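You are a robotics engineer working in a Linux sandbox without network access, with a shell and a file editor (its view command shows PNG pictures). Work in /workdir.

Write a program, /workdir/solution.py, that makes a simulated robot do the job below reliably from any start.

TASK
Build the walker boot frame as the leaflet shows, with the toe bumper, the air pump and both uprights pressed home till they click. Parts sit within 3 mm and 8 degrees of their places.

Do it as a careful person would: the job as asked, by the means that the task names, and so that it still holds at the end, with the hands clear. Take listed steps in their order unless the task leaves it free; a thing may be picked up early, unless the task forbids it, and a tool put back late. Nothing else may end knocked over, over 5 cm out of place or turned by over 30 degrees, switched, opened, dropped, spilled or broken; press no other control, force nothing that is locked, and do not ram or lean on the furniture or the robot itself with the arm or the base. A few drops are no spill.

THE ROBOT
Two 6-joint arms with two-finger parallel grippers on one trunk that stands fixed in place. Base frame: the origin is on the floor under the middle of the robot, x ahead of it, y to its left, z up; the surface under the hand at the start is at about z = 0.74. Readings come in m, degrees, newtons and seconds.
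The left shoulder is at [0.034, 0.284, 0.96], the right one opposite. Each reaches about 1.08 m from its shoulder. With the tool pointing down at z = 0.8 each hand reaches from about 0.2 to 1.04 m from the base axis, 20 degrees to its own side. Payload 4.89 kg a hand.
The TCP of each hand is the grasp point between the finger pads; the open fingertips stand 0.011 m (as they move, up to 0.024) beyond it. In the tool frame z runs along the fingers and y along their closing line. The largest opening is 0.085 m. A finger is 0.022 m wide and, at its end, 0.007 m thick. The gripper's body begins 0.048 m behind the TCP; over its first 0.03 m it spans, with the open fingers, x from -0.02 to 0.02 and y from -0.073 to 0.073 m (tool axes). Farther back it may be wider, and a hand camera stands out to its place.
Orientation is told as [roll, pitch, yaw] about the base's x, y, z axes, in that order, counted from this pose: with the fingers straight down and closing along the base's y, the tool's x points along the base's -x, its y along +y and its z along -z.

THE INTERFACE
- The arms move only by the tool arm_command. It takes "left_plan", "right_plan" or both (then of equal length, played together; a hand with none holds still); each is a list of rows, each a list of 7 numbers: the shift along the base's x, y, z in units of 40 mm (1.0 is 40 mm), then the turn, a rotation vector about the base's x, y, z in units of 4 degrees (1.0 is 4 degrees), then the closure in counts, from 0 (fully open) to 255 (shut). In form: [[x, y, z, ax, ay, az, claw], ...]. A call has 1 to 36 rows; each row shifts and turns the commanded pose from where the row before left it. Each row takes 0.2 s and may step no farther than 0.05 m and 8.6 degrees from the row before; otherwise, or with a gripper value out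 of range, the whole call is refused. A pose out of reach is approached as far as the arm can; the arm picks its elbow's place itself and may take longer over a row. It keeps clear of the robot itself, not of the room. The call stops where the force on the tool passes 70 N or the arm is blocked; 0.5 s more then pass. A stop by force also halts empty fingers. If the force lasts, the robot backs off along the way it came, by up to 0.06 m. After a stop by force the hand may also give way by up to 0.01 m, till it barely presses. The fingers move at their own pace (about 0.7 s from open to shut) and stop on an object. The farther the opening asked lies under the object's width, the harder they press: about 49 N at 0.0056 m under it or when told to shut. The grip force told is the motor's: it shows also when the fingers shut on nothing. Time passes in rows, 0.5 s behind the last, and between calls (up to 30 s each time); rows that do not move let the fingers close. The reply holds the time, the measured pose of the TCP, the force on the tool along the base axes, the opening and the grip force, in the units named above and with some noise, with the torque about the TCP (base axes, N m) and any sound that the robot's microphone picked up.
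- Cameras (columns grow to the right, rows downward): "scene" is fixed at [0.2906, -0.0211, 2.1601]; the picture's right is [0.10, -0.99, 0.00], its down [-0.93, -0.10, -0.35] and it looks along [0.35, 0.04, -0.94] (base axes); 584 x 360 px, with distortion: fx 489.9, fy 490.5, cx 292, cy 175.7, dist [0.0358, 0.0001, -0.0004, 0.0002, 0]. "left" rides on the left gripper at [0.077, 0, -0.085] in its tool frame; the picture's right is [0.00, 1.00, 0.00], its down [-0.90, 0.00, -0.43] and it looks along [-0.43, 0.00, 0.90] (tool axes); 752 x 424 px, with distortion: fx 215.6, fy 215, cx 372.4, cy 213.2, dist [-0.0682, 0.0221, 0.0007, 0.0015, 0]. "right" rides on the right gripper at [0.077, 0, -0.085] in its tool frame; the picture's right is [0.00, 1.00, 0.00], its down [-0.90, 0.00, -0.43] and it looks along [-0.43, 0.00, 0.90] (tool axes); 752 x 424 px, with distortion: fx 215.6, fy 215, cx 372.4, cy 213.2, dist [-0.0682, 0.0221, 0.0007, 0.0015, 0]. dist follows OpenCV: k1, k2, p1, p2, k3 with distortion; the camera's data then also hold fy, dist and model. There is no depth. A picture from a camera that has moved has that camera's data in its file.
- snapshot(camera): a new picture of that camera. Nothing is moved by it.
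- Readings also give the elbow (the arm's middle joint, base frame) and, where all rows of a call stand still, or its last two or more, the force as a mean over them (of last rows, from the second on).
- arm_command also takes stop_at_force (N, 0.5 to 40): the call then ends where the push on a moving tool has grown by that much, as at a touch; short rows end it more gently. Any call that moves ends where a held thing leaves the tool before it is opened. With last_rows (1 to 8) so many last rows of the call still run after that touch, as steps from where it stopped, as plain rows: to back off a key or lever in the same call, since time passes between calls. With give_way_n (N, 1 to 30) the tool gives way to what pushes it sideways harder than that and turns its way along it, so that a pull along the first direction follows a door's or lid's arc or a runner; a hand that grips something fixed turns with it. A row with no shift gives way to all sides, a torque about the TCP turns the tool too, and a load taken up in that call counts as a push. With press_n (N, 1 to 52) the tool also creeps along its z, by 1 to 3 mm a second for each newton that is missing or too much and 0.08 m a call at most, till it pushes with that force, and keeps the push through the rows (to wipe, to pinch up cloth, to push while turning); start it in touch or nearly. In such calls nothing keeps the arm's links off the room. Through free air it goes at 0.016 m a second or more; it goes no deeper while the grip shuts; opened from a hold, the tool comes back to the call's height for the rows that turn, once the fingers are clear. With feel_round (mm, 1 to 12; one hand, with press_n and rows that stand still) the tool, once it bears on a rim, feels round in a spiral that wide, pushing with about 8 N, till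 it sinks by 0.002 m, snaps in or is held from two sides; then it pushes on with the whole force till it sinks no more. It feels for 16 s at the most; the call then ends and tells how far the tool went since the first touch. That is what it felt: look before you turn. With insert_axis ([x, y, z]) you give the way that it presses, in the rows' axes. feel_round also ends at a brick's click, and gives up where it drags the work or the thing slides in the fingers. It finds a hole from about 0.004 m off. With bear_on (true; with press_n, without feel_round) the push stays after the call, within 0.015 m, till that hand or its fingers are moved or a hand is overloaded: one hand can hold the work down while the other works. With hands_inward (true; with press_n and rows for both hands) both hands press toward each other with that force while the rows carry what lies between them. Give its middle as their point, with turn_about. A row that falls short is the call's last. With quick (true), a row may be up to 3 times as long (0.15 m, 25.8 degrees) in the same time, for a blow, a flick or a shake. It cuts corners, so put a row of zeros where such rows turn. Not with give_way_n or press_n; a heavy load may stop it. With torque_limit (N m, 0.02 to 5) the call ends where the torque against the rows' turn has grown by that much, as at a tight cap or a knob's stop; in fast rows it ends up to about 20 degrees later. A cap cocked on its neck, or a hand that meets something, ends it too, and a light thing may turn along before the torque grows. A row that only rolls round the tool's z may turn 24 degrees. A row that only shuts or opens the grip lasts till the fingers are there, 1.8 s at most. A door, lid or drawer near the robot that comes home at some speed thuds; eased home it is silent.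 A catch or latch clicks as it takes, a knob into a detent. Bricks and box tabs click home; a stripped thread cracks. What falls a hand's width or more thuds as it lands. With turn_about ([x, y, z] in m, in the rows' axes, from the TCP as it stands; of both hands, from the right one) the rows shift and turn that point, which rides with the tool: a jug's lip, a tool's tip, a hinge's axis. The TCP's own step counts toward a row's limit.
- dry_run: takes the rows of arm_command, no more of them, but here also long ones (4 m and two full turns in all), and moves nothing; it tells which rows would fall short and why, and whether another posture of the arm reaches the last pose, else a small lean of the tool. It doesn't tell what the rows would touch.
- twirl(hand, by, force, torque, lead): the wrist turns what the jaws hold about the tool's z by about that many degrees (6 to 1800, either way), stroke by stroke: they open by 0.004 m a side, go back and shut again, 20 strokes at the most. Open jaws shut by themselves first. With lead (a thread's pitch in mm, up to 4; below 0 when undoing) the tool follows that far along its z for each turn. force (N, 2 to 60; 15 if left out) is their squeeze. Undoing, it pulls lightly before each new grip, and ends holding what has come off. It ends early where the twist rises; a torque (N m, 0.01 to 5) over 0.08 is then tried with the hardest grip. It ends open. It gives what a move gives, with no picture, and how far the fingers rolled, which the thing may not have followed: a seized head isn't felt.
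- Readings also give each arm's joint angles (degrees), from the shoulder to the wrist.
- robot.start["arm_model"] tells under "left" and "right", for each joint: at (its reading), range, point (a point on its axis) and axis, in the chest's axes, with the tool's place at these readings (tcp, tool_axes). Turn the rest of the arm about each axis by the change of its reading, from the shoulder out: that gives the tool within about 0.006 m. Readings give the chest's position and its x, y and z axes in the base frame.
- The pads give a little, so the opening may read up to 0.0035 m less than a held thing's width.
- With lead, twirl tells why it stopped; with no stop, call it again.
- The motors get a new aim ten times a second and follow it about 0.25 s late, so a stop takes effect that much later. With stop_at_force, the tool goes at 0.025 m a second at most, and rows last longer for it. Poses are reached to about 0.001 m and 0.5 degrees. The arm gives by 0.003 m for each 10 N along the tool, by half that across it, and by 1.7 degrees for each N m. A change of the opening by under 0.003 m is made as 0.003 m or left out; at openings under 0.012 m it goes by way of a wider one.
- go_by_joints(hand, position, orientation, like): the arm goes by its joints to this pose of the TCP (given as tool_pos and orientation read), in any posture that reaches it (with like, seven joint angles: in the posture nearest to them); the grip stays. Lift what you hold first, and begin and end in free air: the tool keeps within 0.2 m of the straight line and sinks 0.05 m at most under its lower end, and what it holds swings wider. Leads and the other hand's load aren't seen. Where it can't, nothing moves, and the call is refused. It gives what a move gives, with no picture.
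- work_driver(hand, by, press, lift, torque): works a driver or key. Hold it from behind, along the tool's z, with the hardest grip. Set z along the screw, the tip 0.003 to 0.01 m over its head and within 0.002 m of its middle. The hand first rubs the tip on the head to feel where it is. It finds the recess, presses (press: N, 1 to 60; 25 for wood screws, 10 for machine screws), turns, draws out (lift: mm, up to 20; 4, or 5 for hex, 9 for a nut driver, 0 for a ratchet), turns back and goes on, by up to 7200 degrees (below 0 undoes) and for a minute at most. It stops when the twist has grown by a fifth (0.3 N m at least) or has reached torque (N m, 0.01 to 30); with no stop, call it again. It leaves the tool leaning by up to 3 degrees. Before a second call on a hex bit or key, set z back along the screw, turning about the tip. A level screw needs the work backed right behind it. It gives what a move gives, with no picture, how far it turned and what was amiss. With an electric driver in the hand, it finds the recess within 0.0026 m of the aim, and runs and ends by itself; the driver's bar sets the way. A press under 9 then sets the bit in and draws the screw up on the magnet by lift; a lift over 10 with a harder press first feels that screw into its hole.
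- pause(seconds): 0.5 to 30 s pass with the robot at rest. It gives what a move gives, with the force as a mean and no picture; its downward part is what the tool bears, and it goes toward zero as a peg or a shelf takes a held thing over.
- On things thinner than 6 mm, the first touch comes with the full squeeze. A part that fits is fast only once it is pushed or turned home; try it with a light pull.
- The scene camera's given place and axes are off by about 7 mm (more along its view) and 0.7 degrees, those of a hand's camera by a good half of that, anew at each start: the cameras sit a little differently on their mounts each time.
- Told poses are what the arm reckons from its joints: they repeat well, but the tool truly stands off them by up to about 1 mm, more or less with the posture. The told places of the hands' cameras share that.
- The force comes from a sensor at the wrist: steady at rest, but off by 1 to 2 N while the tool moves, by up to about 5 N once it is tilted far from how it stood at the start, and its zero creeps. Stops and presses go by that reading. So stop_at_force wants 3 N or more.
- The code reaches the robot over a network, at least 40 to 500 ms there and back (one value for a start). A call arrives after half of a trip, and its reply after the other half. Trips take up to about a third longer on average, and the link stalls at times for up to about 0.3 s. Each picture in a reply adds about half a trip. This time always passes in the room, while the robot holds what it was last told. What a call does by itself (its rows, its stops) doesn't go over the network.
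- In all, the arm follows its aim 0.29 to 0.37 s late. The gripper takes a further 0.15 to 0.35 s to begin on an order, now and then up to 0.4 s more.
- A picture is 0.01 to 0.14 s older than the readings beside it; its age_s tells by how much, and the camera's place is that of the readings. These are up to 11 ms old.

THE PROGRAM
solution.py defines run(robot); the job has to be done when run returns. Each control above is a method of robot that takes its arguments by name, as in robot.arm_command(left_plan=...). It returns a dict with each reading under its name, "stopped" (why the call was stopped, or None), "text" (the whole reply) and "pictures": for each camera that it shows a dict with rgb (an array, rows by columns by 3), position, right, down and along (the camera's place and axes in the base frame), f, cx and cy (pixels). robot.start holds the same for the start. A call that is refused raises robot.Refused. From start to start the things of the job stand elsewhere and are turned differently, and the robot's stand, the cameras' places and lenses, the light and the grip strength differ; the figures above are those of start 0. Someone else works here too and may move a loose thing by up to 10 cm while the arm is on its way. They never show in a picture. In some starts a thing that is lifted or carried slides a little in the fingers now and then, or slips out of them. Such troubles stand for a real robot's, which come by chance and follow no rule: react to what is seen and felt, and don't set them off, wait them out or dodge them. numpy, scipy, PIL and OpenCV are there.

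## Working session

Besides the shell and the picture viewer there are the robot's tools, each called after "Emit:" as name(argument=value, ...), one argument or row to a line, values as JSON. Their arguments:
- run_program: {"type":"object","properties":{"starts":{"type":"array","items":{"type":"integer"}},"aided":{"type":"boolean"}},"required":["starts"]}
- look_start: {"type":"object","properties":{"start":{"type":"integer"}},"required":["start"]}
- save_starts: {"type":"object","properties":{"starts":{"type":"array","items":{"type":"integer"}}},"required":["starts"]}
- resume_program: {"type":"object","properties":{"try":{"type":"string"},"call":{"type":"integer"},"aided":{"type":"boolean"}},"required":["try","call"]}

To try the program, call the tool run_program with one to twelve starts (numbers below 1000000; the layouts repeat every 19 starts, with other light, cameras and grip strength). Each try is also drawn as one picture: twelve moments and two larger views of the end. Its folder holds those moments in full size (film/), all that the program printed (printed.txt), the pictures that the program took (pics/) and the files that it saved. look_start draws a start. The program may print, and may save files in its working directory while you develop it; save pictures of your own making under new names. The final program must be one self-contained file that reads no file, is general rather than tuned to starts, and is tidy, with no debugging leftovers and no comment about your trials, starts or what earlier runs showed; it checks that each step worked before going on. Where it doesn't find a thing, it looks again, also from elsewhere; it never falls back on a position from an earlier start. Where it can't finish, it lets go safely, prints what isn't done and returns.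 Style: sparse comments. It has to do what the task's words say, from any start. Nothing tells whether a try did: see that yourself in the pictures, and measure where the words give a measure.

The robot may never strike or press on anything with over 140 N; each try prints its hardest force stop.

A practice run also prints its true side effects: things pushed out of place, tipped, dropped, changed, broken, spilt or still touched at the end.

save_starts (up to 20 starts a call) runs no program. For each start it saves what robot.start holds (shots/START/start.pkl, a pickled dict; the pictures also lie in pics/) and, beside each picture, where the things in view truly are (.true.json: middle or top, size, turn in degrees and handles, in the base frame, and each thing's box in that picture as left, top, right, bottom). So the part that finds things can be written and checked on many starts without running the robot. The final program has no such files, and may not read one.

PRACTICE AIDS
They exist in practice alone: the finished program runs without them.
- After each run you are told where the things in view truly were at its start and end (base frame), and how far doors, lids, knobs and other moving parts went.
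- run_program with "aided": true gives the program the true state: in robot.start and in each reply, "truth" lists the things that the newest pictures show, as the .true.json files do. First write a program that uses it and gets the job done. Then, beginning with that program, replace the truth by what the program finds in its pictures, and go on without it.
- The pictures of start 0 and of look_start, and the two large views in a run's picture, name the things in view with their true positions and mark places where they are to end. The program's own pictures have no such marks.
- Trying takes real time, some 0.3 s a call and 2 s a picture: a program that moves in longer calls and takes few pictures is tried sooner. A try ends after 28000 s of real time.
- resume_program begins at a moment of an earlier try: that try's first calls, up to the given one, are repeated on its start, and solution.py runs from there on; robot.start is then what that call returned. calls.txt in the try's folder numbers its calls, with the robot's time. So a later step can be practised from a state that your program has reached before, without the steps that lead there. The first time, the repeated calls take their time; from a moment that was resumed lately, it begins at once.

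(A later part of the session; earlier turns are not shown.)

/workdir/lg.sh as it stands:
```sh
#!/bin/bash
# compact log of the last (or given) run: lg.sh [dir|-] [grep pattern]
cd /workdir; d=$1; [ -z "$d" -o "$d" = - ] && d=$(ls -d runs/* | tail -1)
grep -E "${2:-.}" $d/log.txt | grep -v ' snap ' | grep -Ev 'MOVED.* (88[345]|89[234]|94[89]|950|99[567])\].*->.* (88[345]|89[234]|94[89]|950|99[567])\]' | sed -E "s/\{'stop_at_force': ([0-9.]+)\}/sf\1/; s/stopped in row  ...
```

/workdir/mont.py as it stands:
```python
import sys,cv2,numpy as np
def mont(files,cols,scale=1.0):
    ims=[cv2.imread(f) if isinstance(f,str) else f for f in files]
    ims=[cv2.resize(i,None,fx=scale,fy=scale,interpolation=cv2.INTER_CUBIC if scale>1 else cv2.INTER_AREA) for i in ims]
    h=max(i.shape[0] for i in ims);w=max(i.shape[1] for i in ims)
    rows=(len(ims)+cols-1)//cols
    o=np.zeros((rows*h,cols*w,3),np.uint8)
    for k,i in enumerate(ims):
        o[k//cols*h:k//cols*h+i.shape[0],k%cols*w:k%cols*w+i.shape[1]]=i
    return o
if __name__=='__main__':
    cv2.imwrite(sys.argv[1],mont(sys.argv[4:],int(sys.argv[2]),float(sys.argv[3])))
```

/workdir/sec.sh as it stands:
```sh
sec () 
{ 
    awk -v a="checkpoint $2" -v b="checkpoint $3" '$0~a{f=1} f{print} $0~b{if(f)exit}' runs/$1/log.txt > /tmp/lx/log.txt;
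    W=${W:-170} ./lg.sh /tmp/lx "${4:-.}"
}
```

View /workdir/v/a.png

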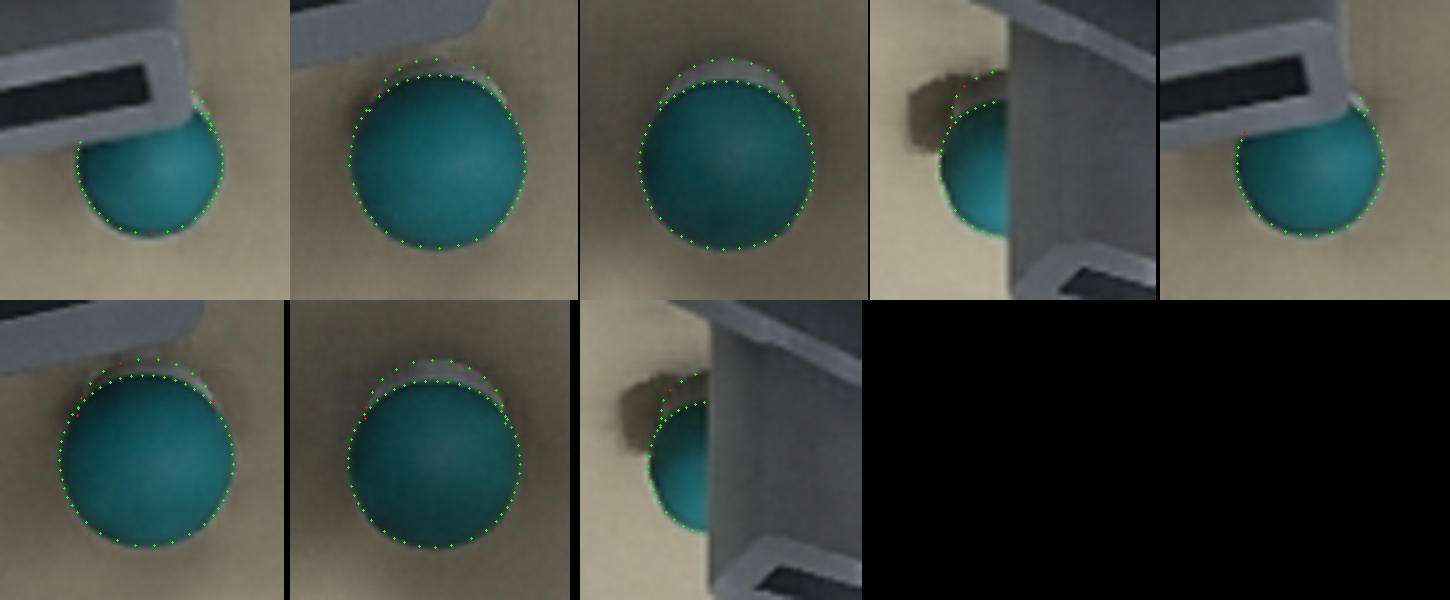

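```bash
cd /workdir && python fv.py 036_start1014 460 3 452::raw 452 450 512 373 && echo ok; . sec.sh; for s in 1014 1015 1016 1017 1018 1019 1021 1022; do echo $s; W=110 ./lg.sh runs/036_start$s 'fit\[aim_from_aside|fit\[fit_post.* d\[[^0]' | awk '/fit_post/{a=$0} /aside/{split(a,p,"d\\["); split($0,q,"d\\["); print "  ",$2,$3,$4,$5,$6,"post",substr(p[2],1,16),"part",substr(q[2],1,24)}'; done
```

```text
1014
   far wide guide v[354] sup0.74 post -1.57 2.13 -2.00 part 0.38 0.01 -1.02 0 0.30 0
   far wide guide v[383] sup0.68 post -1.57 2.13 -2.00 part 1.49 0.01 -1.50 0 0.73 0
   far narrow guide v[452] sup0.72 post -2.44 3.28 1.27  part -3.29 0.01 -2.50 0 0.62 
   far narrow guide v[512] sup0.68 post -2.18 2.55 2.10  part -3.15 0.01 -2.98 0 0.99 
1015
   far wide guide v[349] sup0.80 post 2.40 1.12 -0.41  part 2.33 0 2.39 0 0.88 0 0] 
   far wide guide v[365] sup0.79 post -1.51 0.78 -0.15 part -2.51 0.01 -3.44 0 2.27 
   far wide guide v[458] sup0.69 post 2.34 0.73 0.20 0 part 1.95 0 3.55 0 0.11 0 0] 
   far narrow guide v[498] sup0.89 post -1.77 1.34 -0.70 part -0.33 0 0.33 0 0.70 0 0]
   far narrow guide v[536] sup0.83 post 2.17 2.45 -0.19  part 1.76 0 3.18 0 0.64 0 0.0
   far tip v[574] sup0.85 n34 post -1.69 1.31 -0.49 part 0.17 0 -0.31 0 0.39 0 0]
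   far tip v[612] sup0.96 n32 post -1.34 2.33 0.89  part -0.45 0 -0.32 0 -0.17 0 
1016
   far wide guide v[318] sup0.67 post -1.39 -0.40 0.32 part -0.47 0 2.25 0 3.49 0 0]
   far wide guide v[387] sup0.51 post -0.74 -1.53 1.73 part -0.06 0 -2.20 0 -0.14 0 
   far narrow guide v[449] sup0.74 post -2.48 -0.58 -0.4 part -1.20 0.01 -0.55 0 0.59 
   far narrow guide v[472] sup0.70 post 2.91 -0.99 0.30  part 2.04 0 3.61 0 0.12 0 0.0
   far tip v[514] sup0.82 n34 post 1.59 -0.02 -0.86 part 2.06 0 2.53 0 0.74 0 0] 
   far tip v[552] sup0.92 n33 post 3.53 -0.38 1.65  part 2.09 0 2.90 0 -0.04 0 0.
1017
   far wide guide v[308] sup0.80 post -0.29 -0.92 -2.9 part 1.62 0 -0.20 0 0.93 0 0]
   far wide guide v[333] sup0.85 post 1.00 -0.67 -2.33 part 1.85 0 -0.31 0 -0.51 0 0
   far narrow guide v[373] sup0.88 post -0.03 -1.70 -2.5 part 2.17 0 -2.10 0 -0.01 0 0
   far narrow guide v[396] sup0.88 post 1.24 0.03 -1.39  part 0.17 0 0.69 0 -0.56 0 0]
   far tip v[434] sup0.81 n33 post 1.24 0.03 -1.39  part 1.84 0 -1.61 0 -0.09 0 0
   far tip v[448] sup0.80 n33 post -0.57 -1.26 -2.2 part 0.01 0 -0.88 0 -0.43 0 0
   far tip v[486] sup0.96 n33 post 1.21 -0.15 -1.36 part 1.32 0 -0.40 0 -0.58 0 0
1018
   far wide guide v[452] sup0.59 post  part -0.06 0.01 2.70 0 2.65 0
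   far wide guide v[477] sup0.56 post 1.27 -1.79 -1.01 part 2.27 0 -1.35 0 0.74 0 0]
   far narrow guide v[521] sup0.85 post 1.27 -1.79 -1.01 part 1.65 0 -1.15 0 0.57 0 0]
   far narrow guide v[628] sup0.61 post 1.27 -1.79 -1.01 part -1.77 0 -1.56 0 -0.66 0 
1019
   far wide guide v[377] sup0.78 post -1.25 0.02 -1.70 part 0.74 0 -1.02 0 0.74 0 0]
   far wide guide v[402] sup0.81 post -0.37 -0.10 -0.9 part 1.08 0 0.33 0 -0.08 0 0]
   far narrow guide v[442] sup0.89 post -1.27 -0.11 -1.6 part 0.52 0 -0.54 0 0.60 0 0]
   far narrow guide v[576] sup0.71 post 2.31 -4.28 2.32  part -0.48 0 1.62 0 0.98 0 0]
1021
   far wide guide v[284] sup0.87 post  part -0.15 0 -0.68 0 0.19 0 0
   far wide guide v[309] sup0.79 post 0 -0.01 -0.40 0. part -0.52 0 0.94 0 -0.20 0 0
   far narrow guide v[349] sup0.93 post -0.35 0.18 -0.10 part -0.29 0 0.02 0 0.24 0 0.
   far narrow guide v[372] sup0.85 post -0.35 0.18 -0.10 part -0.21 0 0.86 0 0.09 0 0.
   far tip v[410] sup0.87 n33 post -0.08 0.29 -0.11 part -0.14 0 0.40 0 0.06 0 0]
   far tip v[448] sup0.99 n34 post 0 0 -0.76 0 -0.0 part -0.43 0 1.00 0 -0.34 0 0
1022
   far wide guide v[290] sup0.82 post -0.88 1.08 -2.19 part 0.85 0.01 -1.08 0 0.58 0
   far wide guide v[315] sup0.79 post 0 0 -0.57 0 0.10 part 1.20 0 0.55 0 -0.15 0 0]
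   far narrow guide v[357] sup0.89 post -0.75 1.05 -2.10 part 0.84 0 -0.45 0 0.58 0 0]
   far narrow guide v[395] sup0.33 post 1.29 1.44 -0.72  part -1.52 0 2.86 0 -1.09 0 0
   far narrow guide v[411] sup0.84 post 1.01 0 -1.21 0 0 part 2.21 0 -1.31 0 -1.18 0 0
   far tip v[459] sup0.92 n32 post -0.74 0.76 -1.47 part 1.07 0 -1.02 0 0.31 0 0]Traceback (most recent call last):
  File "/workdir/fv.py", line 34, in <module>
    else: im=cv2.imread(files[n]); im=cv2.resize(im,None,fx=int(sys.argv[2])/752,fy=int(sys.argv[2])/752,interpolation=cv2.INTER_AREA)
                        ~~~~~^^^
KeyError: 373
```

View /workdir/v/a.png

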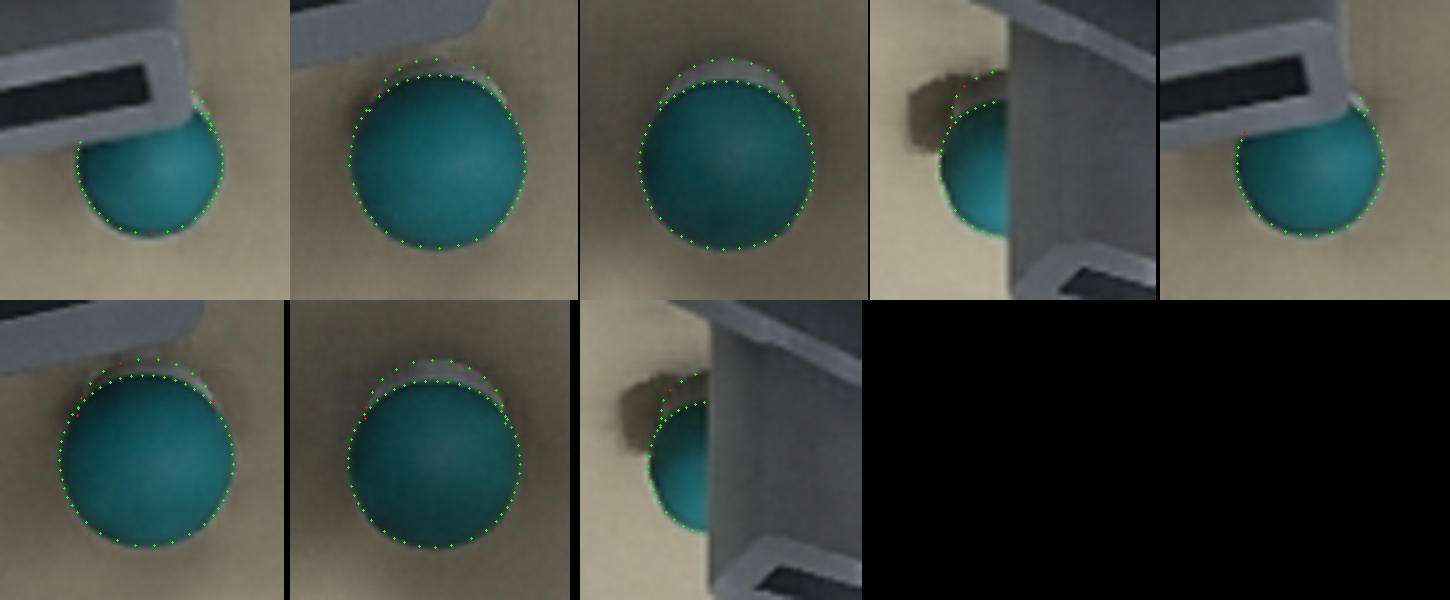

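```bash
cd /workdir && cat fv.py | sed -n 1,60p; python fv.py 036_start1014 460 3 452::raw 452 450 512 354 383 && echo ok
```

```text
"""fv.py [run|-] size cols n[:name][:raw|full] ...  -> v/a.png with fit overlays"""
import sys,pickle,glob,re,cv2,numpy as np
from lib import *
from mont import mont
import lib
class R: start=pickle.load(open('/workdir/shots/0/start.pkl','rb'))
J=getattr(lib,'Job',Scene)(R); SH={p.name:p.shape for p in J.parts}
def rundir(a): return sorted(glob.glob('/workdir/runs/*'))[-1] if a=='-' else glob.glob('/workdir/runs/'+a+('*' if '_' not in a else ''))[0]
def load(d):
    snaps=[int(l.split()[0][1:]) for l in open(d+'/log.txt') if re.match(r'#\d+ snap',l)]
    files=[f for f in sorted(glob.glob(d+'/pics/*.png'),key=lambda f:int(f.split('/')[-1].split('_')[0])) if not f.split('/')[-1].startswith('000')]
    files=files[len(files)-len(snaps):]
    return dict(zip(snaps,files)),pickle.load(open(d+'/fits.pkl','rb'))
def view(files,r):
    L=Lens(); L.errors=r['errors']; L.tints=list(r['tints'])
    v=View(dict(r['meta'],rgb=cv2.imread(files[r['n']])[:,:,::-1]),L,finger_boxes(85)); v.fingers=r['fingers']; return v
def draw(v,recs,size,raw=False,full=False,pad=14):
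    U=np.vstack([v.project(carry(r['pose'],SH[r['name']].points)) for r in recs])
    lo=np.clip(U.min(0)-pad,0,[740,412]).astype(int);hi=np.clip(U.max(0)+pad,lo+10,[752,424]).astype(int)
    if full: lo,hi=np.array([150,0]),np.array([600,424])
    k=size/max(hi-lo)
    im=cv2.resize(np.ascontiguousarray(v.picture['rgb'][lo[1]:hi[1],lo[0]:hi[0],::-1]),None,fx=k,fy=k,interpolation=cv2.INTER_CUBIC)
    for r in [] if raw else recs:
        pts,px,n,w=trace(v,SH[r['name']],r['pose'],r['blockers'],1.5)
        for u,q,ww in zip(v.project(pts),px,w):
            cv2.circle(im,tuple(np.round((u-lo+.5)*k-.5).astype(int).tolist()),1,(0,0,255) if ww<.4 or norm(u-q)>.8 else (0,255,0),-1)
    return im
if __name__=='__main__':
    d=rundir(sys.argv[1]); files,REC=load(d); ims=[]
    for a in sys.argv[4:]:
        t=a.split(':'); n=int(t[0]); names=[x for x in t[1:] if x not in('raw','full')]
        recs={r['name']:r for r in REC if r['n']==n and (not names or any(x in r['name'] for x in names))}
        if recs: im=draw(view(files,list(recs.values())[0]),list(recs.values()),int(sys.argv[2]),'raw' in t,'full' in t)
        else: im=cv2.imread(files[n]); im=cv2.resize(im,None,fx=int(sys.argv[2])/752,fy=int(sys.argv[2])/752,interpolation=cv2.INTER_AREA)
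        cv2.putText(im,str(n),(2,12),0,.45,(0,255,255),1); ims.append(im)
    cv2.imwrite('/workdir/v/a.png',mont(ims,int(sys.argv[3])))
ok
```

```bash
cd /workdir && cat src/c_vision.py
```

```text
# ---------------------------------------------------------------- seeing

MOUNT = shift(77, 0, -84.5) @ turn(Y, -25.5) @ turn(Z, 90)
WORKTOP = np.array([[610, -560], [1140, 620]])

# Against the table's colour: log red/green, log blue/green, tolerance, least and most log brightness.
COLOURS = {
    "green": (-0.81, -0.37, 0.35, -3, 3), "yellow": (0.09, -0.95, 0.40, -3, 3), "red": (0.89, 0.10, 0.40, -3, 3),
    "teal": (-0.85, 0.18, 0.35, -3, 3), "navy": (-0.23, 0.62, 0.20, -3, -0.3), "blue": (-0.52, 0.68, 0.28, -3, 3),
    "brown": (0.15, -0.19, 0.13, -3, 3), "grey": (-0.09, 0.19, 0.13, -1.1, 3), "white": (-0.08, 0.14, 0.10, -0.15, 3),
    "black": (-0.06, 0.16, 0.22, -5, -0.72),
}


def viewpoint(target, distance, side, lean):
    """The tool's pose from which its camera sees the target clear of the fingers."""
    pose = hand_pose((0, 0, 0), side, lean)
    sight = carry(pose @ MOUNT, distance * unit(np.array([0, -0.2, 1])))
    return shift(*(target - sight)) @ pose


class Lens:
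    """A camera's departures from its data (mount, focal length, centre, distortion) and its colour cast."""
    SPREAD = np.array([5, 5, 5, 0.5, 0.5, 0.5, 0.003, 0.7, 0.7, 0.003])

    def __init__(self):
        self.errors = np.zeros(10)
        self.tints = []


class View:
    """A hand camera's picture with the geometry that goes with it."""

    def __init__(self, picture, lens, fingers):
        self.picture, self.lens = picture, lens
        self.rgb = cv2.GaussianBlur(picture["rgb"].astype(np.float32), (0, 0), 0.6)
        axes = Rotation.from_matrix(np.transpose([picture[key] for key in ("right", "down", "along")]))
        self.told = frame(axes.as_matrix(), np.multiply(picture["position"], 1000))
        self.tool = self.told @ inv(MOUNT)
        self.fingers = self.tool @ fingers
        self.tones = self.table_tones()

    @property
    def eye(self):
        return carry(self.told, self.lens.errors[:3])

    def project(self, points, errors=None):
        errors = self.lens.errors if errors is None else errors
        local = carry(inv(nudged(self.told, errors[:6])), points)
        x, y = (local[..., i] / np.maximum(local[..., 2], 1e-3) for i in (0, 1))
        k1, k2, p1, p2, _ = self.picture["dist"]
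        r = x * x + y * y
        gain = 1 + r * (k1 + errors[9] + r * k2)
        flat = np.stack([x * gain + 2 * p1 * x * y + p2 * (r + 2 * x * x),
                         y * gain + 2 * p2 * x * y + p1 * (r + 2 * y * y)], -1)
        focal = np.array([self.picture["f"], self.picture["fy"]]) * (1 + errors[6])
        centre = np.array([self.picture["cx"], self.picture["cy"]]) - 0.5
        return np.clip(flat * focal + centre + errors[7:9], -1e4, 1e4)

    def inside(self, pixels, margin):
        return ((pixels > margin) & (pixels < np.subtract(self.rgb.shape[1::-1], 1 + margin))).all(-1)

    def open_to(self, points, blockers=(), slack=2.0):
        """Which points the camera has a free sight of."""
        free = self.inside(self.project(points), 2)
        boxes = np.concatenate([self.fingers, np.reshape(blockers, (-1, 4, 4))])
        free[free] = ~hidden(self.eye, points[free], boxes, slack)
        return free

    def table_tones(self):
        """Each pixel's two hue figures and its brightness, counted from those of the table."""
        logs = np.log(self.rgb + 8)
        tones = np.dstack([logs[..., 0] - logs[..., 1], logs[..., 2] - logs[..., 1], logs.mean(2)])
        points = grid(WORKTOP + [[20, 80], [-40, -60]], 10, TABLE).reshape(-1, 3)
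        column, row = self.project(points[self.open_to(points)]).astype(int).T
        seen = tones[row, column]
        if len(seen) > 1500 or not self.lens.tints:
            counts, *bins = np.histogram2d(*seen[:, :2].T, 80, [[-0.4, 0.4], [-0.6, 0.2]])
            peak = np.unravel_index(cv2.GaussianBlur(counts, (0, 0), 1.5).argmax(), counts.shape)
            self.lens.tints.append([bins[i][peak[i]] + 0.005 for i in (0, 1)])
        tint = np.median(self.lens.tints[-9:], 0)
        table = seen[norm(seen[:, :2] - tint, axis=1) < 0.06, 2]
        return tones - np.float32([*tint, np.median(table) if len(table) > 20 else 5.0])

    def likeness(self, shape, points):
        """From -1 where the picture is unlike the shape's colours at these points to 1 where it is like them."""
        tones = cv2.remap(self.tones, np.float32(self.project(points)), None, cv2.INTER_LINEAR)
        best = -1
        for red, blue, tolerance, least, most in map(COLOURS.get, shape.colour.split()):
            hue = 3 * (1 - np.hypot(tones[..., 0] - red, tones[..., 1] - blue) / tolerance)
            light = 8 * np.minimum(tones[..., 2] - least, most - tones[..., 2])
            best = np.clip(np.minimum(hue, light), best, 1)
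        return best

    def tinge(self, shape, pose, blockers):
        """How well the colour within the shape's outline suits it."""
        points = carry(pose, shape.core)
        points = points[self.open_to(points, blockers)]
        return self.likeness(shape, points[None]).mean() if len(points) else 0.0


def grid(corners, cell, z):
    xs, ys = (np.arange(corners[0][i], corners[1][i], cell) for i in (0, 1))
    return np.stack(np.meshgrid(xs, ys, [z], indexing="ij"), -1)[:, :, 0]


def trace(view, shape, pose, blockers, reach):
    """The shape's visible edge points, the picture's edges near them, their normals and their weights."""
    points, axes = carry(pose, shape.edges[:, :3]), pose[:3, :3]
    first, second, widths = shape.edges[:, 6:9], shape.edges[:, 9:12], shape.edges[:, 12:]
    sight = view.eye - points
    scale = view.picture["f"] / norm(sight, axis=1)
    facing = np.stack([(side @ axes.T * unit(sight)).sum(1) for side in (first, second)], 1)
    crease = ((first * second).sum(1) < 0.6) & ((facing * widths).min(1) * scale > 3)
    shown = np.where(widths[:, 0] > 0, (facing.prod(1) <= 0) | crease, facing[:, 0] > 0.25)
    pixels = view.project(points)
    along = view.project(points + 0.1 * shape.edges[:, 3:6] @ axes.T) - pixels
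    shown &= view.inside(pixels, reach + 4) & (norm(along, axis=1) > 0.03 * scale)
    own = pose @ shape.boxes if len(shape.solids) > 1 else np.empty((0, 4, 4))
    shown[shown] = view.open_to(points[shown], np.concatenate([blockers, own]))
    points, pixels, along = points[shown], pixels[shown], unit(along[shown])
    across = along[:, ::-1] * [1, -1]
    if not len(points):
        return points, pixels, across, np.zeros(0)
    offsets = np.arange(-reach - 1.5, reach + 1.6, 0.5)
    lines = pixels[:, None] + across[:, None] * offsets[:, None]
    profile = np.mean([cv2.remap(view.rgb, np.float32(lines + k * along[:, None]), None, cv2.INTER_CUBIC)
                       for k in (-1, 0, 1)], 0)
    slope, offsets = norm(profile[:, 2:] - profile[:, :-2], axis=2), offsets[2:-2]
    before, here, after = slope[:, :-2], slope[:, 1:-1], slope[:, 2:]
    merit = ((here > before) & (here >= after)) * np.sqrt(here) * np.exp(-0.8 * (offsets / reach) ** 2)
    best = np.arange(len(points)), merit.argmax(1)
    before, here, after = before[best], here[best], after[best]
    found = offsets[best[1]] + np.clip(0.25 * (before - after) / np.minimum(before - 2 * here + after, -1e-6), -1, 1)
    weights = (merit[best] > 0) * here ** 2 / (here ** 2 + 36)
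    return points, pixels + across * found[:, None], across, weights


class Fit:
    """A shape's pose, free to move about a pivot by about 'spread', and how well the pictures bear it out.

    A seventh figure in 'spread' lets the shape's width along the pivot's y depart from 'squash'."""

    def __init__(self, shape, pose, spread, blockers, pivot=None, squash=1.0):
        self.shape, self.first, self.blockers, self.squash = shape, pose, blockers, squash
        self.spread = np.r_[spread, 1e-6][:7]
        self.pivot = shift(*carry(pose, shape.middle)) if pivot is None else pivot
        self.change = np.zeros(7)
        self.support = self.latest = 0.0
        self.seen = 0

    def drawn(self, change):
        narrowing = np.diag([1, self.squash + change[6], 1, 1])
        return nudged(self.pivot, change[:6]) @ narrowing @ inv(self.pivot) @ self.first

    @property
    def pose(self):
        return nudged(self.pivot, self.change[:6]) @ inv(self.pivot) @ self.first


def adjust(fit, views, reaches=(5, 3, 1.5, 1.5), lens=None, guesses=None):
    """Moves the shape onto the edges in the views; given a lens, corrects that as well.

    'guesses' holds a pose for each view, by which the first round finds its edges."""
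    spread = np.concatenate([fit.spread] + [Lens.SPREAD] * bool(lens))
    for reach in reaches:
        traces = []
        for view in views:
            pose = guesses[view] if guesses else fit.drawn(fit.change)
            points, *rest = trace(view, fit.shape, pose, fit.blockers, reach)
            traces.append((view, carry(inv(pose), points), *rest))
        widest, guesses = 20 if guesses else reach / 2, None

        def misses(values):
            drawn, errors = fit.drawn(values), values[7:] if lens else None
            return np.concatenate([((view.project(carry(drawn, points), errors) - pixels) * across).sum(1)
                                   for view, points, pixels, across, _ in traces])

        values = np.concatenate([fit.change] + ([lens.errors] if lens else []))
        weights = np.concatenate([entry[-1] for entry in traces])
        miss = misses(values)
        slopes = np.array([misses(values + 0.01 * step) - miss for step in np.diag(spread)]).T * 100
        step = np.zeros(len(values))
        for width in np.geomspace(widest, max(0.3, reach / 6), 6):
            trust = 6 * weights / (1 + ((miss + slopes @ step) / width) ** 2)
            normal = slopes.T * trust @ slopes + np.eye(len(values))
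            step = -np.linalg.solve(normal, slopes.T * trust @ miss + values / spread)
        values = values + step * spread
        fit.change, fit.seen = values[:7], len(weights)
        borne, count = weights * (abs(miss + slopes @ step) < 0.8), len(traces[-1][-1])
        fit.support, fit.latest = borne.sum() / max(fit.seen, 1), borne[fit.seen - count:].sum() / max(count, 1)
        if lens:
            lens.errors = values[7:]
    return fit


SLIDING = (3, 0.1, 3, 0.1, 5, 0.1, 0.01)
SLIDES = [(x, 0, z, 0, pitch, 0) for x, z, pitch in np.vstack([np.zeros(3), np.diag([4, 4, 7]), -np.diag([4, 4, 7])])]


def follow(fit, view):
    """Fits a held part. A slide between the pads is taken only where it suits the picture clearly better."""
    best, pivot = adjust(fit, [view]), fit.pivot
    for _ in range(5):
        starts = [nudged(pivot, slide) @ inv(pivot) @ best.pose for slide in SLIDES]
        better = max((adjust(Fit(fit.shape, start, SLIDING, fit.blockers, pivot, fit.squash), [view], (5, 3, 1.5))
                      for start in starts), key=lambda entry: entry.support)
        if better.support < best.support + 0.03:
            break
        best = better
    return best if best.support > max(0.55, fit.support + 0.04 + 6 / (fit.seen + 1)) else fit


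def stencil(view, shape, pose, centre, cell, radius):
    """The shape as seen on a level plane round 'centre': positive within its outline, negative just outside."""
    mask = np.zeros((2 * radius + 1,) * 2, np.uint8)
    for solid in shape.solids:
        rays = carry(pose, solid) - view.eye
        flat = view.eye[:2] + rays[..., :2] * (centre[2] - view.eye[2]) / np.minimum(rays[..., 2:], -1)
        cells = np.int32(((flat - centre[:2]) / cell + radius)[..., ::-1] * 16)
        walls = np.stack([cells[:-1], np.roll(cells[:-1], 1, 1), np.roll(cells[1:], 1, 1), cells[1:]], 2)
        for face in (cells[0], cells[-1], *walls.reshape(-1, 4, 2)):
            cv2.fillPoly(mask, [face], 1, shift=4)
    border = cv2.dilate(mask, cv2.getStructuringElement(cv2.MORPH_ELLIPSE, (7, 7))) - mask
    inner = mask * 2.0 - cv2.erode(mask, np.ones((7, 7)))
    return np.float32(inner / max(inner.sum(), 1) - border / max(border.sum(), 1)) / 2


def spot(view, shape, rest, blockers, corners, count=3):
    """Likely poses, with their scores, of a shape that lies as in 'rest' but for its place and heading."""
    level = carry(rest, shape.middle)[2]
    length, width = np.sort(np.ptp(carry(rest, shape.points), axis=0)[:2])[::-1]
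    cell = np.clip(length / 70, 1.2, 6)
    radius = int((0.55 * length + 1.2 * np.ptp(carry(rest, shape.points)[:, 2])) / cell) + 5
    corners = np.clip(np.clip(corners, *WORKTOP), view.eye[:2] - 420, view.eye[:2] + 420)
    points = grid(corners + np.array([[-1], [1]]) * radius * cell, cell, level)
    rough = points[::3, ::3]
    free = view.open_to(rough.reshape(-1, 3), blockers).reshape(rough.shape[:2])
    evidence = view.likeness(shape, points)
    evidence *= cv2.resize(np.float32(free), evidence.shape[::-1])
    near, wide = (cv2.GaussianBlur(evidence, (0, 0), share * width / cell) for share in (0.3, 0.9))
    peaks = np.where(near > -0.2, near - 0.7 * wide, 0)[radius:-radius, radius:-radius]

    def best_near(at, yaws, slack):
        low = np.maximum(np.subtract(at, slack), radius)
        high = np.minimum(np.add(at, slack + 1), np.subtract(evidence.shape, radius))
        window = evidence[low[0] - radius:high[0] + radius, low[1] - radius:high[1] + radius]
        results = []
        for yaw in yaws:
            kernel = stencil(view, shape, lying(points[at], yaw), points[at], cell, radius)
            scores = cv2.matchTemplate(window, kernel, cv2.TM_CCORR)
            results.append((scores.max(), tuple(low + np.unravel_index(scores.argmax(), scores.shape)), yaw))
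        return max(results)

    def lying(place, yaw):
        return shift(*place) @ turn(Z, yaw) @ shift(*-carry(rest, shape.middle)) @ rest

    found = []
    pitch = np.degrees(8 * cell / length)
    for _ in range(count):
        if not peaks.size or peaks.max() < 0.15:
            break
        peak = np.unravel_index(peaks.argmax(), peaks.shape)
        cv2.circle(peaks, (int(peak[1]), int(peak[0])), int(0.6 * length / cell), 0, -1)
        yaws = np.arange(0, shape.repeat, pitch)
        _, at, yaw = best_near(tuple(np.add(peak, radius)), yaws, int(0.45 * length / cell))
        for around in (yaw, yaw + 180)[:1 + (shape.repeat > 180)]:
            fine = around + np.linspace(-1.5, 1.5, 13) * pitch if len(yaws) > 1 else yaws
            score, place, exact = best_near(at, fine, 8)
            found.append((score, lying(points[place], exact)))
    return sorted(found, key=lambda entry: -entry[0])


class Shadow:
    """A view cast onto the table round a place: above zero where it shows the shape's colour, zero where unsure."""

    def __init__(self, view, shape, known, place, half, cell):
        self.eye, self.shape, self.corner, self.cell = view.eye, shape, place[:2] - half, cell
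        self.points = grid([self.corner, place[:2] + half], cell, TABLE)
        rough = self.points[::2, ::2]
        free = view.open_to(rough.reshape(-1, 3), known).reshape(rough.shape[:2])
        free &= ((rough[..., :2] > WORKTOP[0] - 15) & (rough[..., :2] < WORKTOP[1] + 90)).all(2)
        self.map = view.likeness(shape, self.points)
        self.map *= cv2.resize(np.float32(free), self.map.shape[::-1])
        width = np.sort(shape.size)[1] / cell
        near, wide = (cv2.GaussianBlur(np.maximum(self.map, 0), (0, 0), share * width) for share in (0.25, 1.0))
        self.blots = near - wide

    def cells(self, points):
        rays = points - self.eye
        flat = self.eye[:2] + rays[:, :2] * (TABLE - self.eye[2]) / np.minimum(rays[:, 2:], -1)
        return np.float32((flat - self.corner) / self.cell)[:, ::-1]

    def peaks(self, count):
        """The places on the table behind the likeliest patches of colour."""
        blots = self.blots.copy()
        for _ in range(count):
            row, column = map(int, np.unravel_index(blots.argmax(), blots.shape))
            if blots[row, column] > 0.2:
                yield self.points[row, column]
            cv2.circle(blots, (column, row), int(0.7 * self.shape.size.max() / self.cell), 0, -1)

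    def overlap(self, pose):
        mask = np.zeros(self.map.shape, np.uint8)
        outline = cv2.convexHull(self.cells(carry(pose, self.shape.solids[0].reshape(-1, 3))))
        cv2.fillConvexPoly(mask, np.int32(np.clip(outline, -2000, 2000) * 16), 1, shift=4)
        return cv2.mean(self.map, mask)[0] * cv2.countNonZero(mask)


def outlined(shape, shadows, eye, place):
    """Poses, on the line from the eye to the place, whose outlines best cover the colour in all the shadows."""
    def cover(pose):
        return sum(shadow.overlap(pose) for shadow in shadows)

    def climb(pose):
        best = cover(pose)
        for size in (16, 8, 4, 2, 1):
            before = None
            while best != before:
                before = best
                for by in size * steps:
                    moved = stepped(pose @ shift(*shape.middle), by) @ shift(*-shape.middle)
                    best, pose = max((best, pose), (cover(moved), moved), key=lambda entry: entry[0])
        return best, pose

    steps = np.vstack([np.eye(6), -np.eye(6)]) * np.repeat([1, 110 / shape.size.max()], 3)
    line = place + np.arange(2, 250, 3)[:, None] * (eye - place) / (eye[2] - place[2])
    agreement = sum(cv2.remap(shadow.blots, shadow.cells(line)[None], None, cv2.INTER_LINEAR) for shadow in shadows)
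    centre = shift(*line[agreement.argmax()])
    starts = []
    for side in (np.eye(4), turn(X, 90), turn(Y, 90)):
        poses = [centre @ turn(Z, yaw) @ side @ shift(*-shape.middle) for yaw in range(0, 360, 12)]
        starts += [max(poses[first:first + 15], key=cover) for first in (0, 15)]
    return [pose for _, pose in sorted(map(climb, starts), key=lambda entry: -entry[0])[:4]]
```

View /workdir/v/a.png

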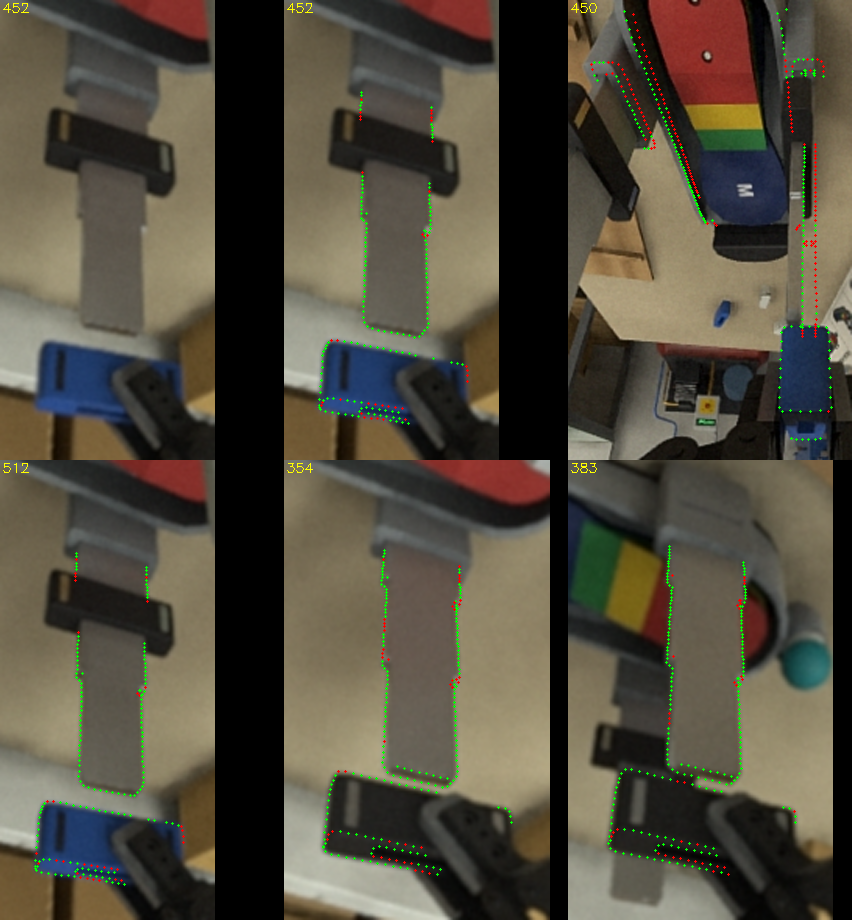

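```bash
cd /workdir && W=150 ./lg.sh runs/036_start1014 'fit\[[a-z_]*\] shell|checkpoint|check_shell' | cut -c1-140 | tail -32; python fv.py 036_start1014 420 4 399::raw 440::raw 501::raw 426::raw 410:shell 497:shell 448:shell 350:shell && echo ok
```

```text
== checkpoint yellow wedge call 173
>> check_shell 
 fit[refit] shell v[186] sup0.88 n451 tinge0.34 d[0.06 0.39 -0.89 -0.16 0.02 0.12 0] [894.7 79.9 739.1][-0.1 -0.1 -78.5]
 fit[refit] shell v[207] sup0.79 n181 tinge0.00 d[0.19 -0.22 -0.58 0.01 0.07 -0.09 0] [894.4 79.9 739.3][0 0.1 -78.6]
 fit[refit] shell v[207, 209] sup0.78 n314 tinge0.00 d[-0.05 0.10 -0.56 0 0.10 -0.03 0] [894.4 80.0 739.3][0 0.1 -78.6]
== checkpoint red wedge call 216
 fit[refit] shell v[231] sup0.73 n60 tinge0.78 d[-0.72 -0.28 -0.03 0 -0.01 0.01 0] [894.0 80.5 740.0][0 0 -78.6]
 fit[refit] shell v[231, 233] sup0.54 n83 tinge0.32 d[0.12 0.16 0.22 0 0 0.08 0] [894.4 80.5 740.2][0 0 -78.5]
== checkpoint pump call 248
 fit[refit] shell v[263] sup0.84 n303 tinge0.65 d[-1.06 0.74 -0.45 0.03 -0.13 0.15 0] [894.6 81.5 739.2][0 -0.1 -78.3]
 fit[refit] shell v[263, 265] sup0.80 n506 tinge0.89 d[0.26 0.07 -0.27 0.01 -0.13 0.04 0] [894.6 81.3 739.4][0 -0.1 -78.3]
== checkpoint bumper call 284
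 fit[refit] shell v[296] sup0.88 n214 tinge0.96 d[-0.35 -1.97 -0.05 0 -0.02 0.01 0] [895.0 79.5 739.6][0 0 -78.3]
 fit[refit] shell v[296, 298] sup0.88 n376 tinge0.67 d[-0.98 0.20 -0.27 0.05 0.02 -0.11 0] [895.2 79.8 738.9][0 0.1 -78.3]
== checkpoint far upright call 311
 fit[refit] shell v[322] sup0.88 n310 tinge1.00 d[-1.35 0.31 -0.24 0 -0.06 0 0] [895.5 80.0 738.7][0.1 0 -78.3]
 fit[refit] shell v[322, 324] sup0.84 n571 tinge1.00 d[-1.12 -0.09 0.11 0.02 -0.05 0.03 0] [895.4 79.9 739.0][0 0 -78.2]
== checkpoint near upright call 339
 fit[refit] shell v[350] sup0.79 n260 tinge0.85 d[0.31 -0.57 -0.64 0.03 -0.02 -0.07 0] [894.9 79.6 739.3][0 0 -78.3]
 fit[refit] shell v[350, 352] sup0.80 n531 tinge0.83 d[-0.02 -0.18 -0.66 -0.01 -0.02 -0.03 0] [894.6 79.5 739.4][0 0 -78.3]
== checkpoint far wide guide call 367
 fit[refit] shell v[379] sup0.82 n261 tinge0.81 d[-0.12 0.23 -1.05 -0.02 -0.01 -0.13 0] [894.7 79.5 738.9][0 0 -78.5]
 fit[refit] shell v[379, 381] sup0.81 n534 tinge0.86 d[0.32 -0.06 -1.30 0.04 0 0.04 0] [894.8 79.3 738.7][0 0.0 -78.4]
== checkpoint near wide guide call 394
>> check_shell 
 fit[refit] shell v[410] sup0.55 n262 tinge1.00 d[4.97 1.76 -1.92 -0.23 0.93 0.47 0] [899.0 80.8 738.1][-1.0 0 -78.0]
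 fit[refit] shell v[448] sup0.43 n204 tinge0.85 d[0.54 0.60 -0.33 0.02 0.01 -0.41 0] [900.1 81.0 739.6][0 0.0 -78.4]
 fit[refit] shell v[448, 450] sup0.45 n378 tinge0.91 d[0.32 -0.25 -0.42 0.05 0.05 -0.06 0] [900.0 80.9 739.5][0 0.0 -78.4]
>> check_shell 
 fit[refit] shell v[497] sup0.57 n283 tinge1.00 d[0.98 1.14 -2.56 -0.14 1.02 0.82 0] [900.1 81.8 737.4][-1.0 0.1 -77.6]
 fit[refit] shell v[508] sup0.39 n214 tinge0.84 d[1.34 -0.55 -0.14 0.02 -0.01 -0.65 0] [900.1 81.1 739.9][0 0 -78.3]
 fit[refit] shell v[508, 510] sup0.46 n375 tinge0.87 d[0.12 -0.07 -0.39 0.04 0.03 -0.09 0] [900.0 81.2 739.6][0 0.0 -78.3]
ok
```

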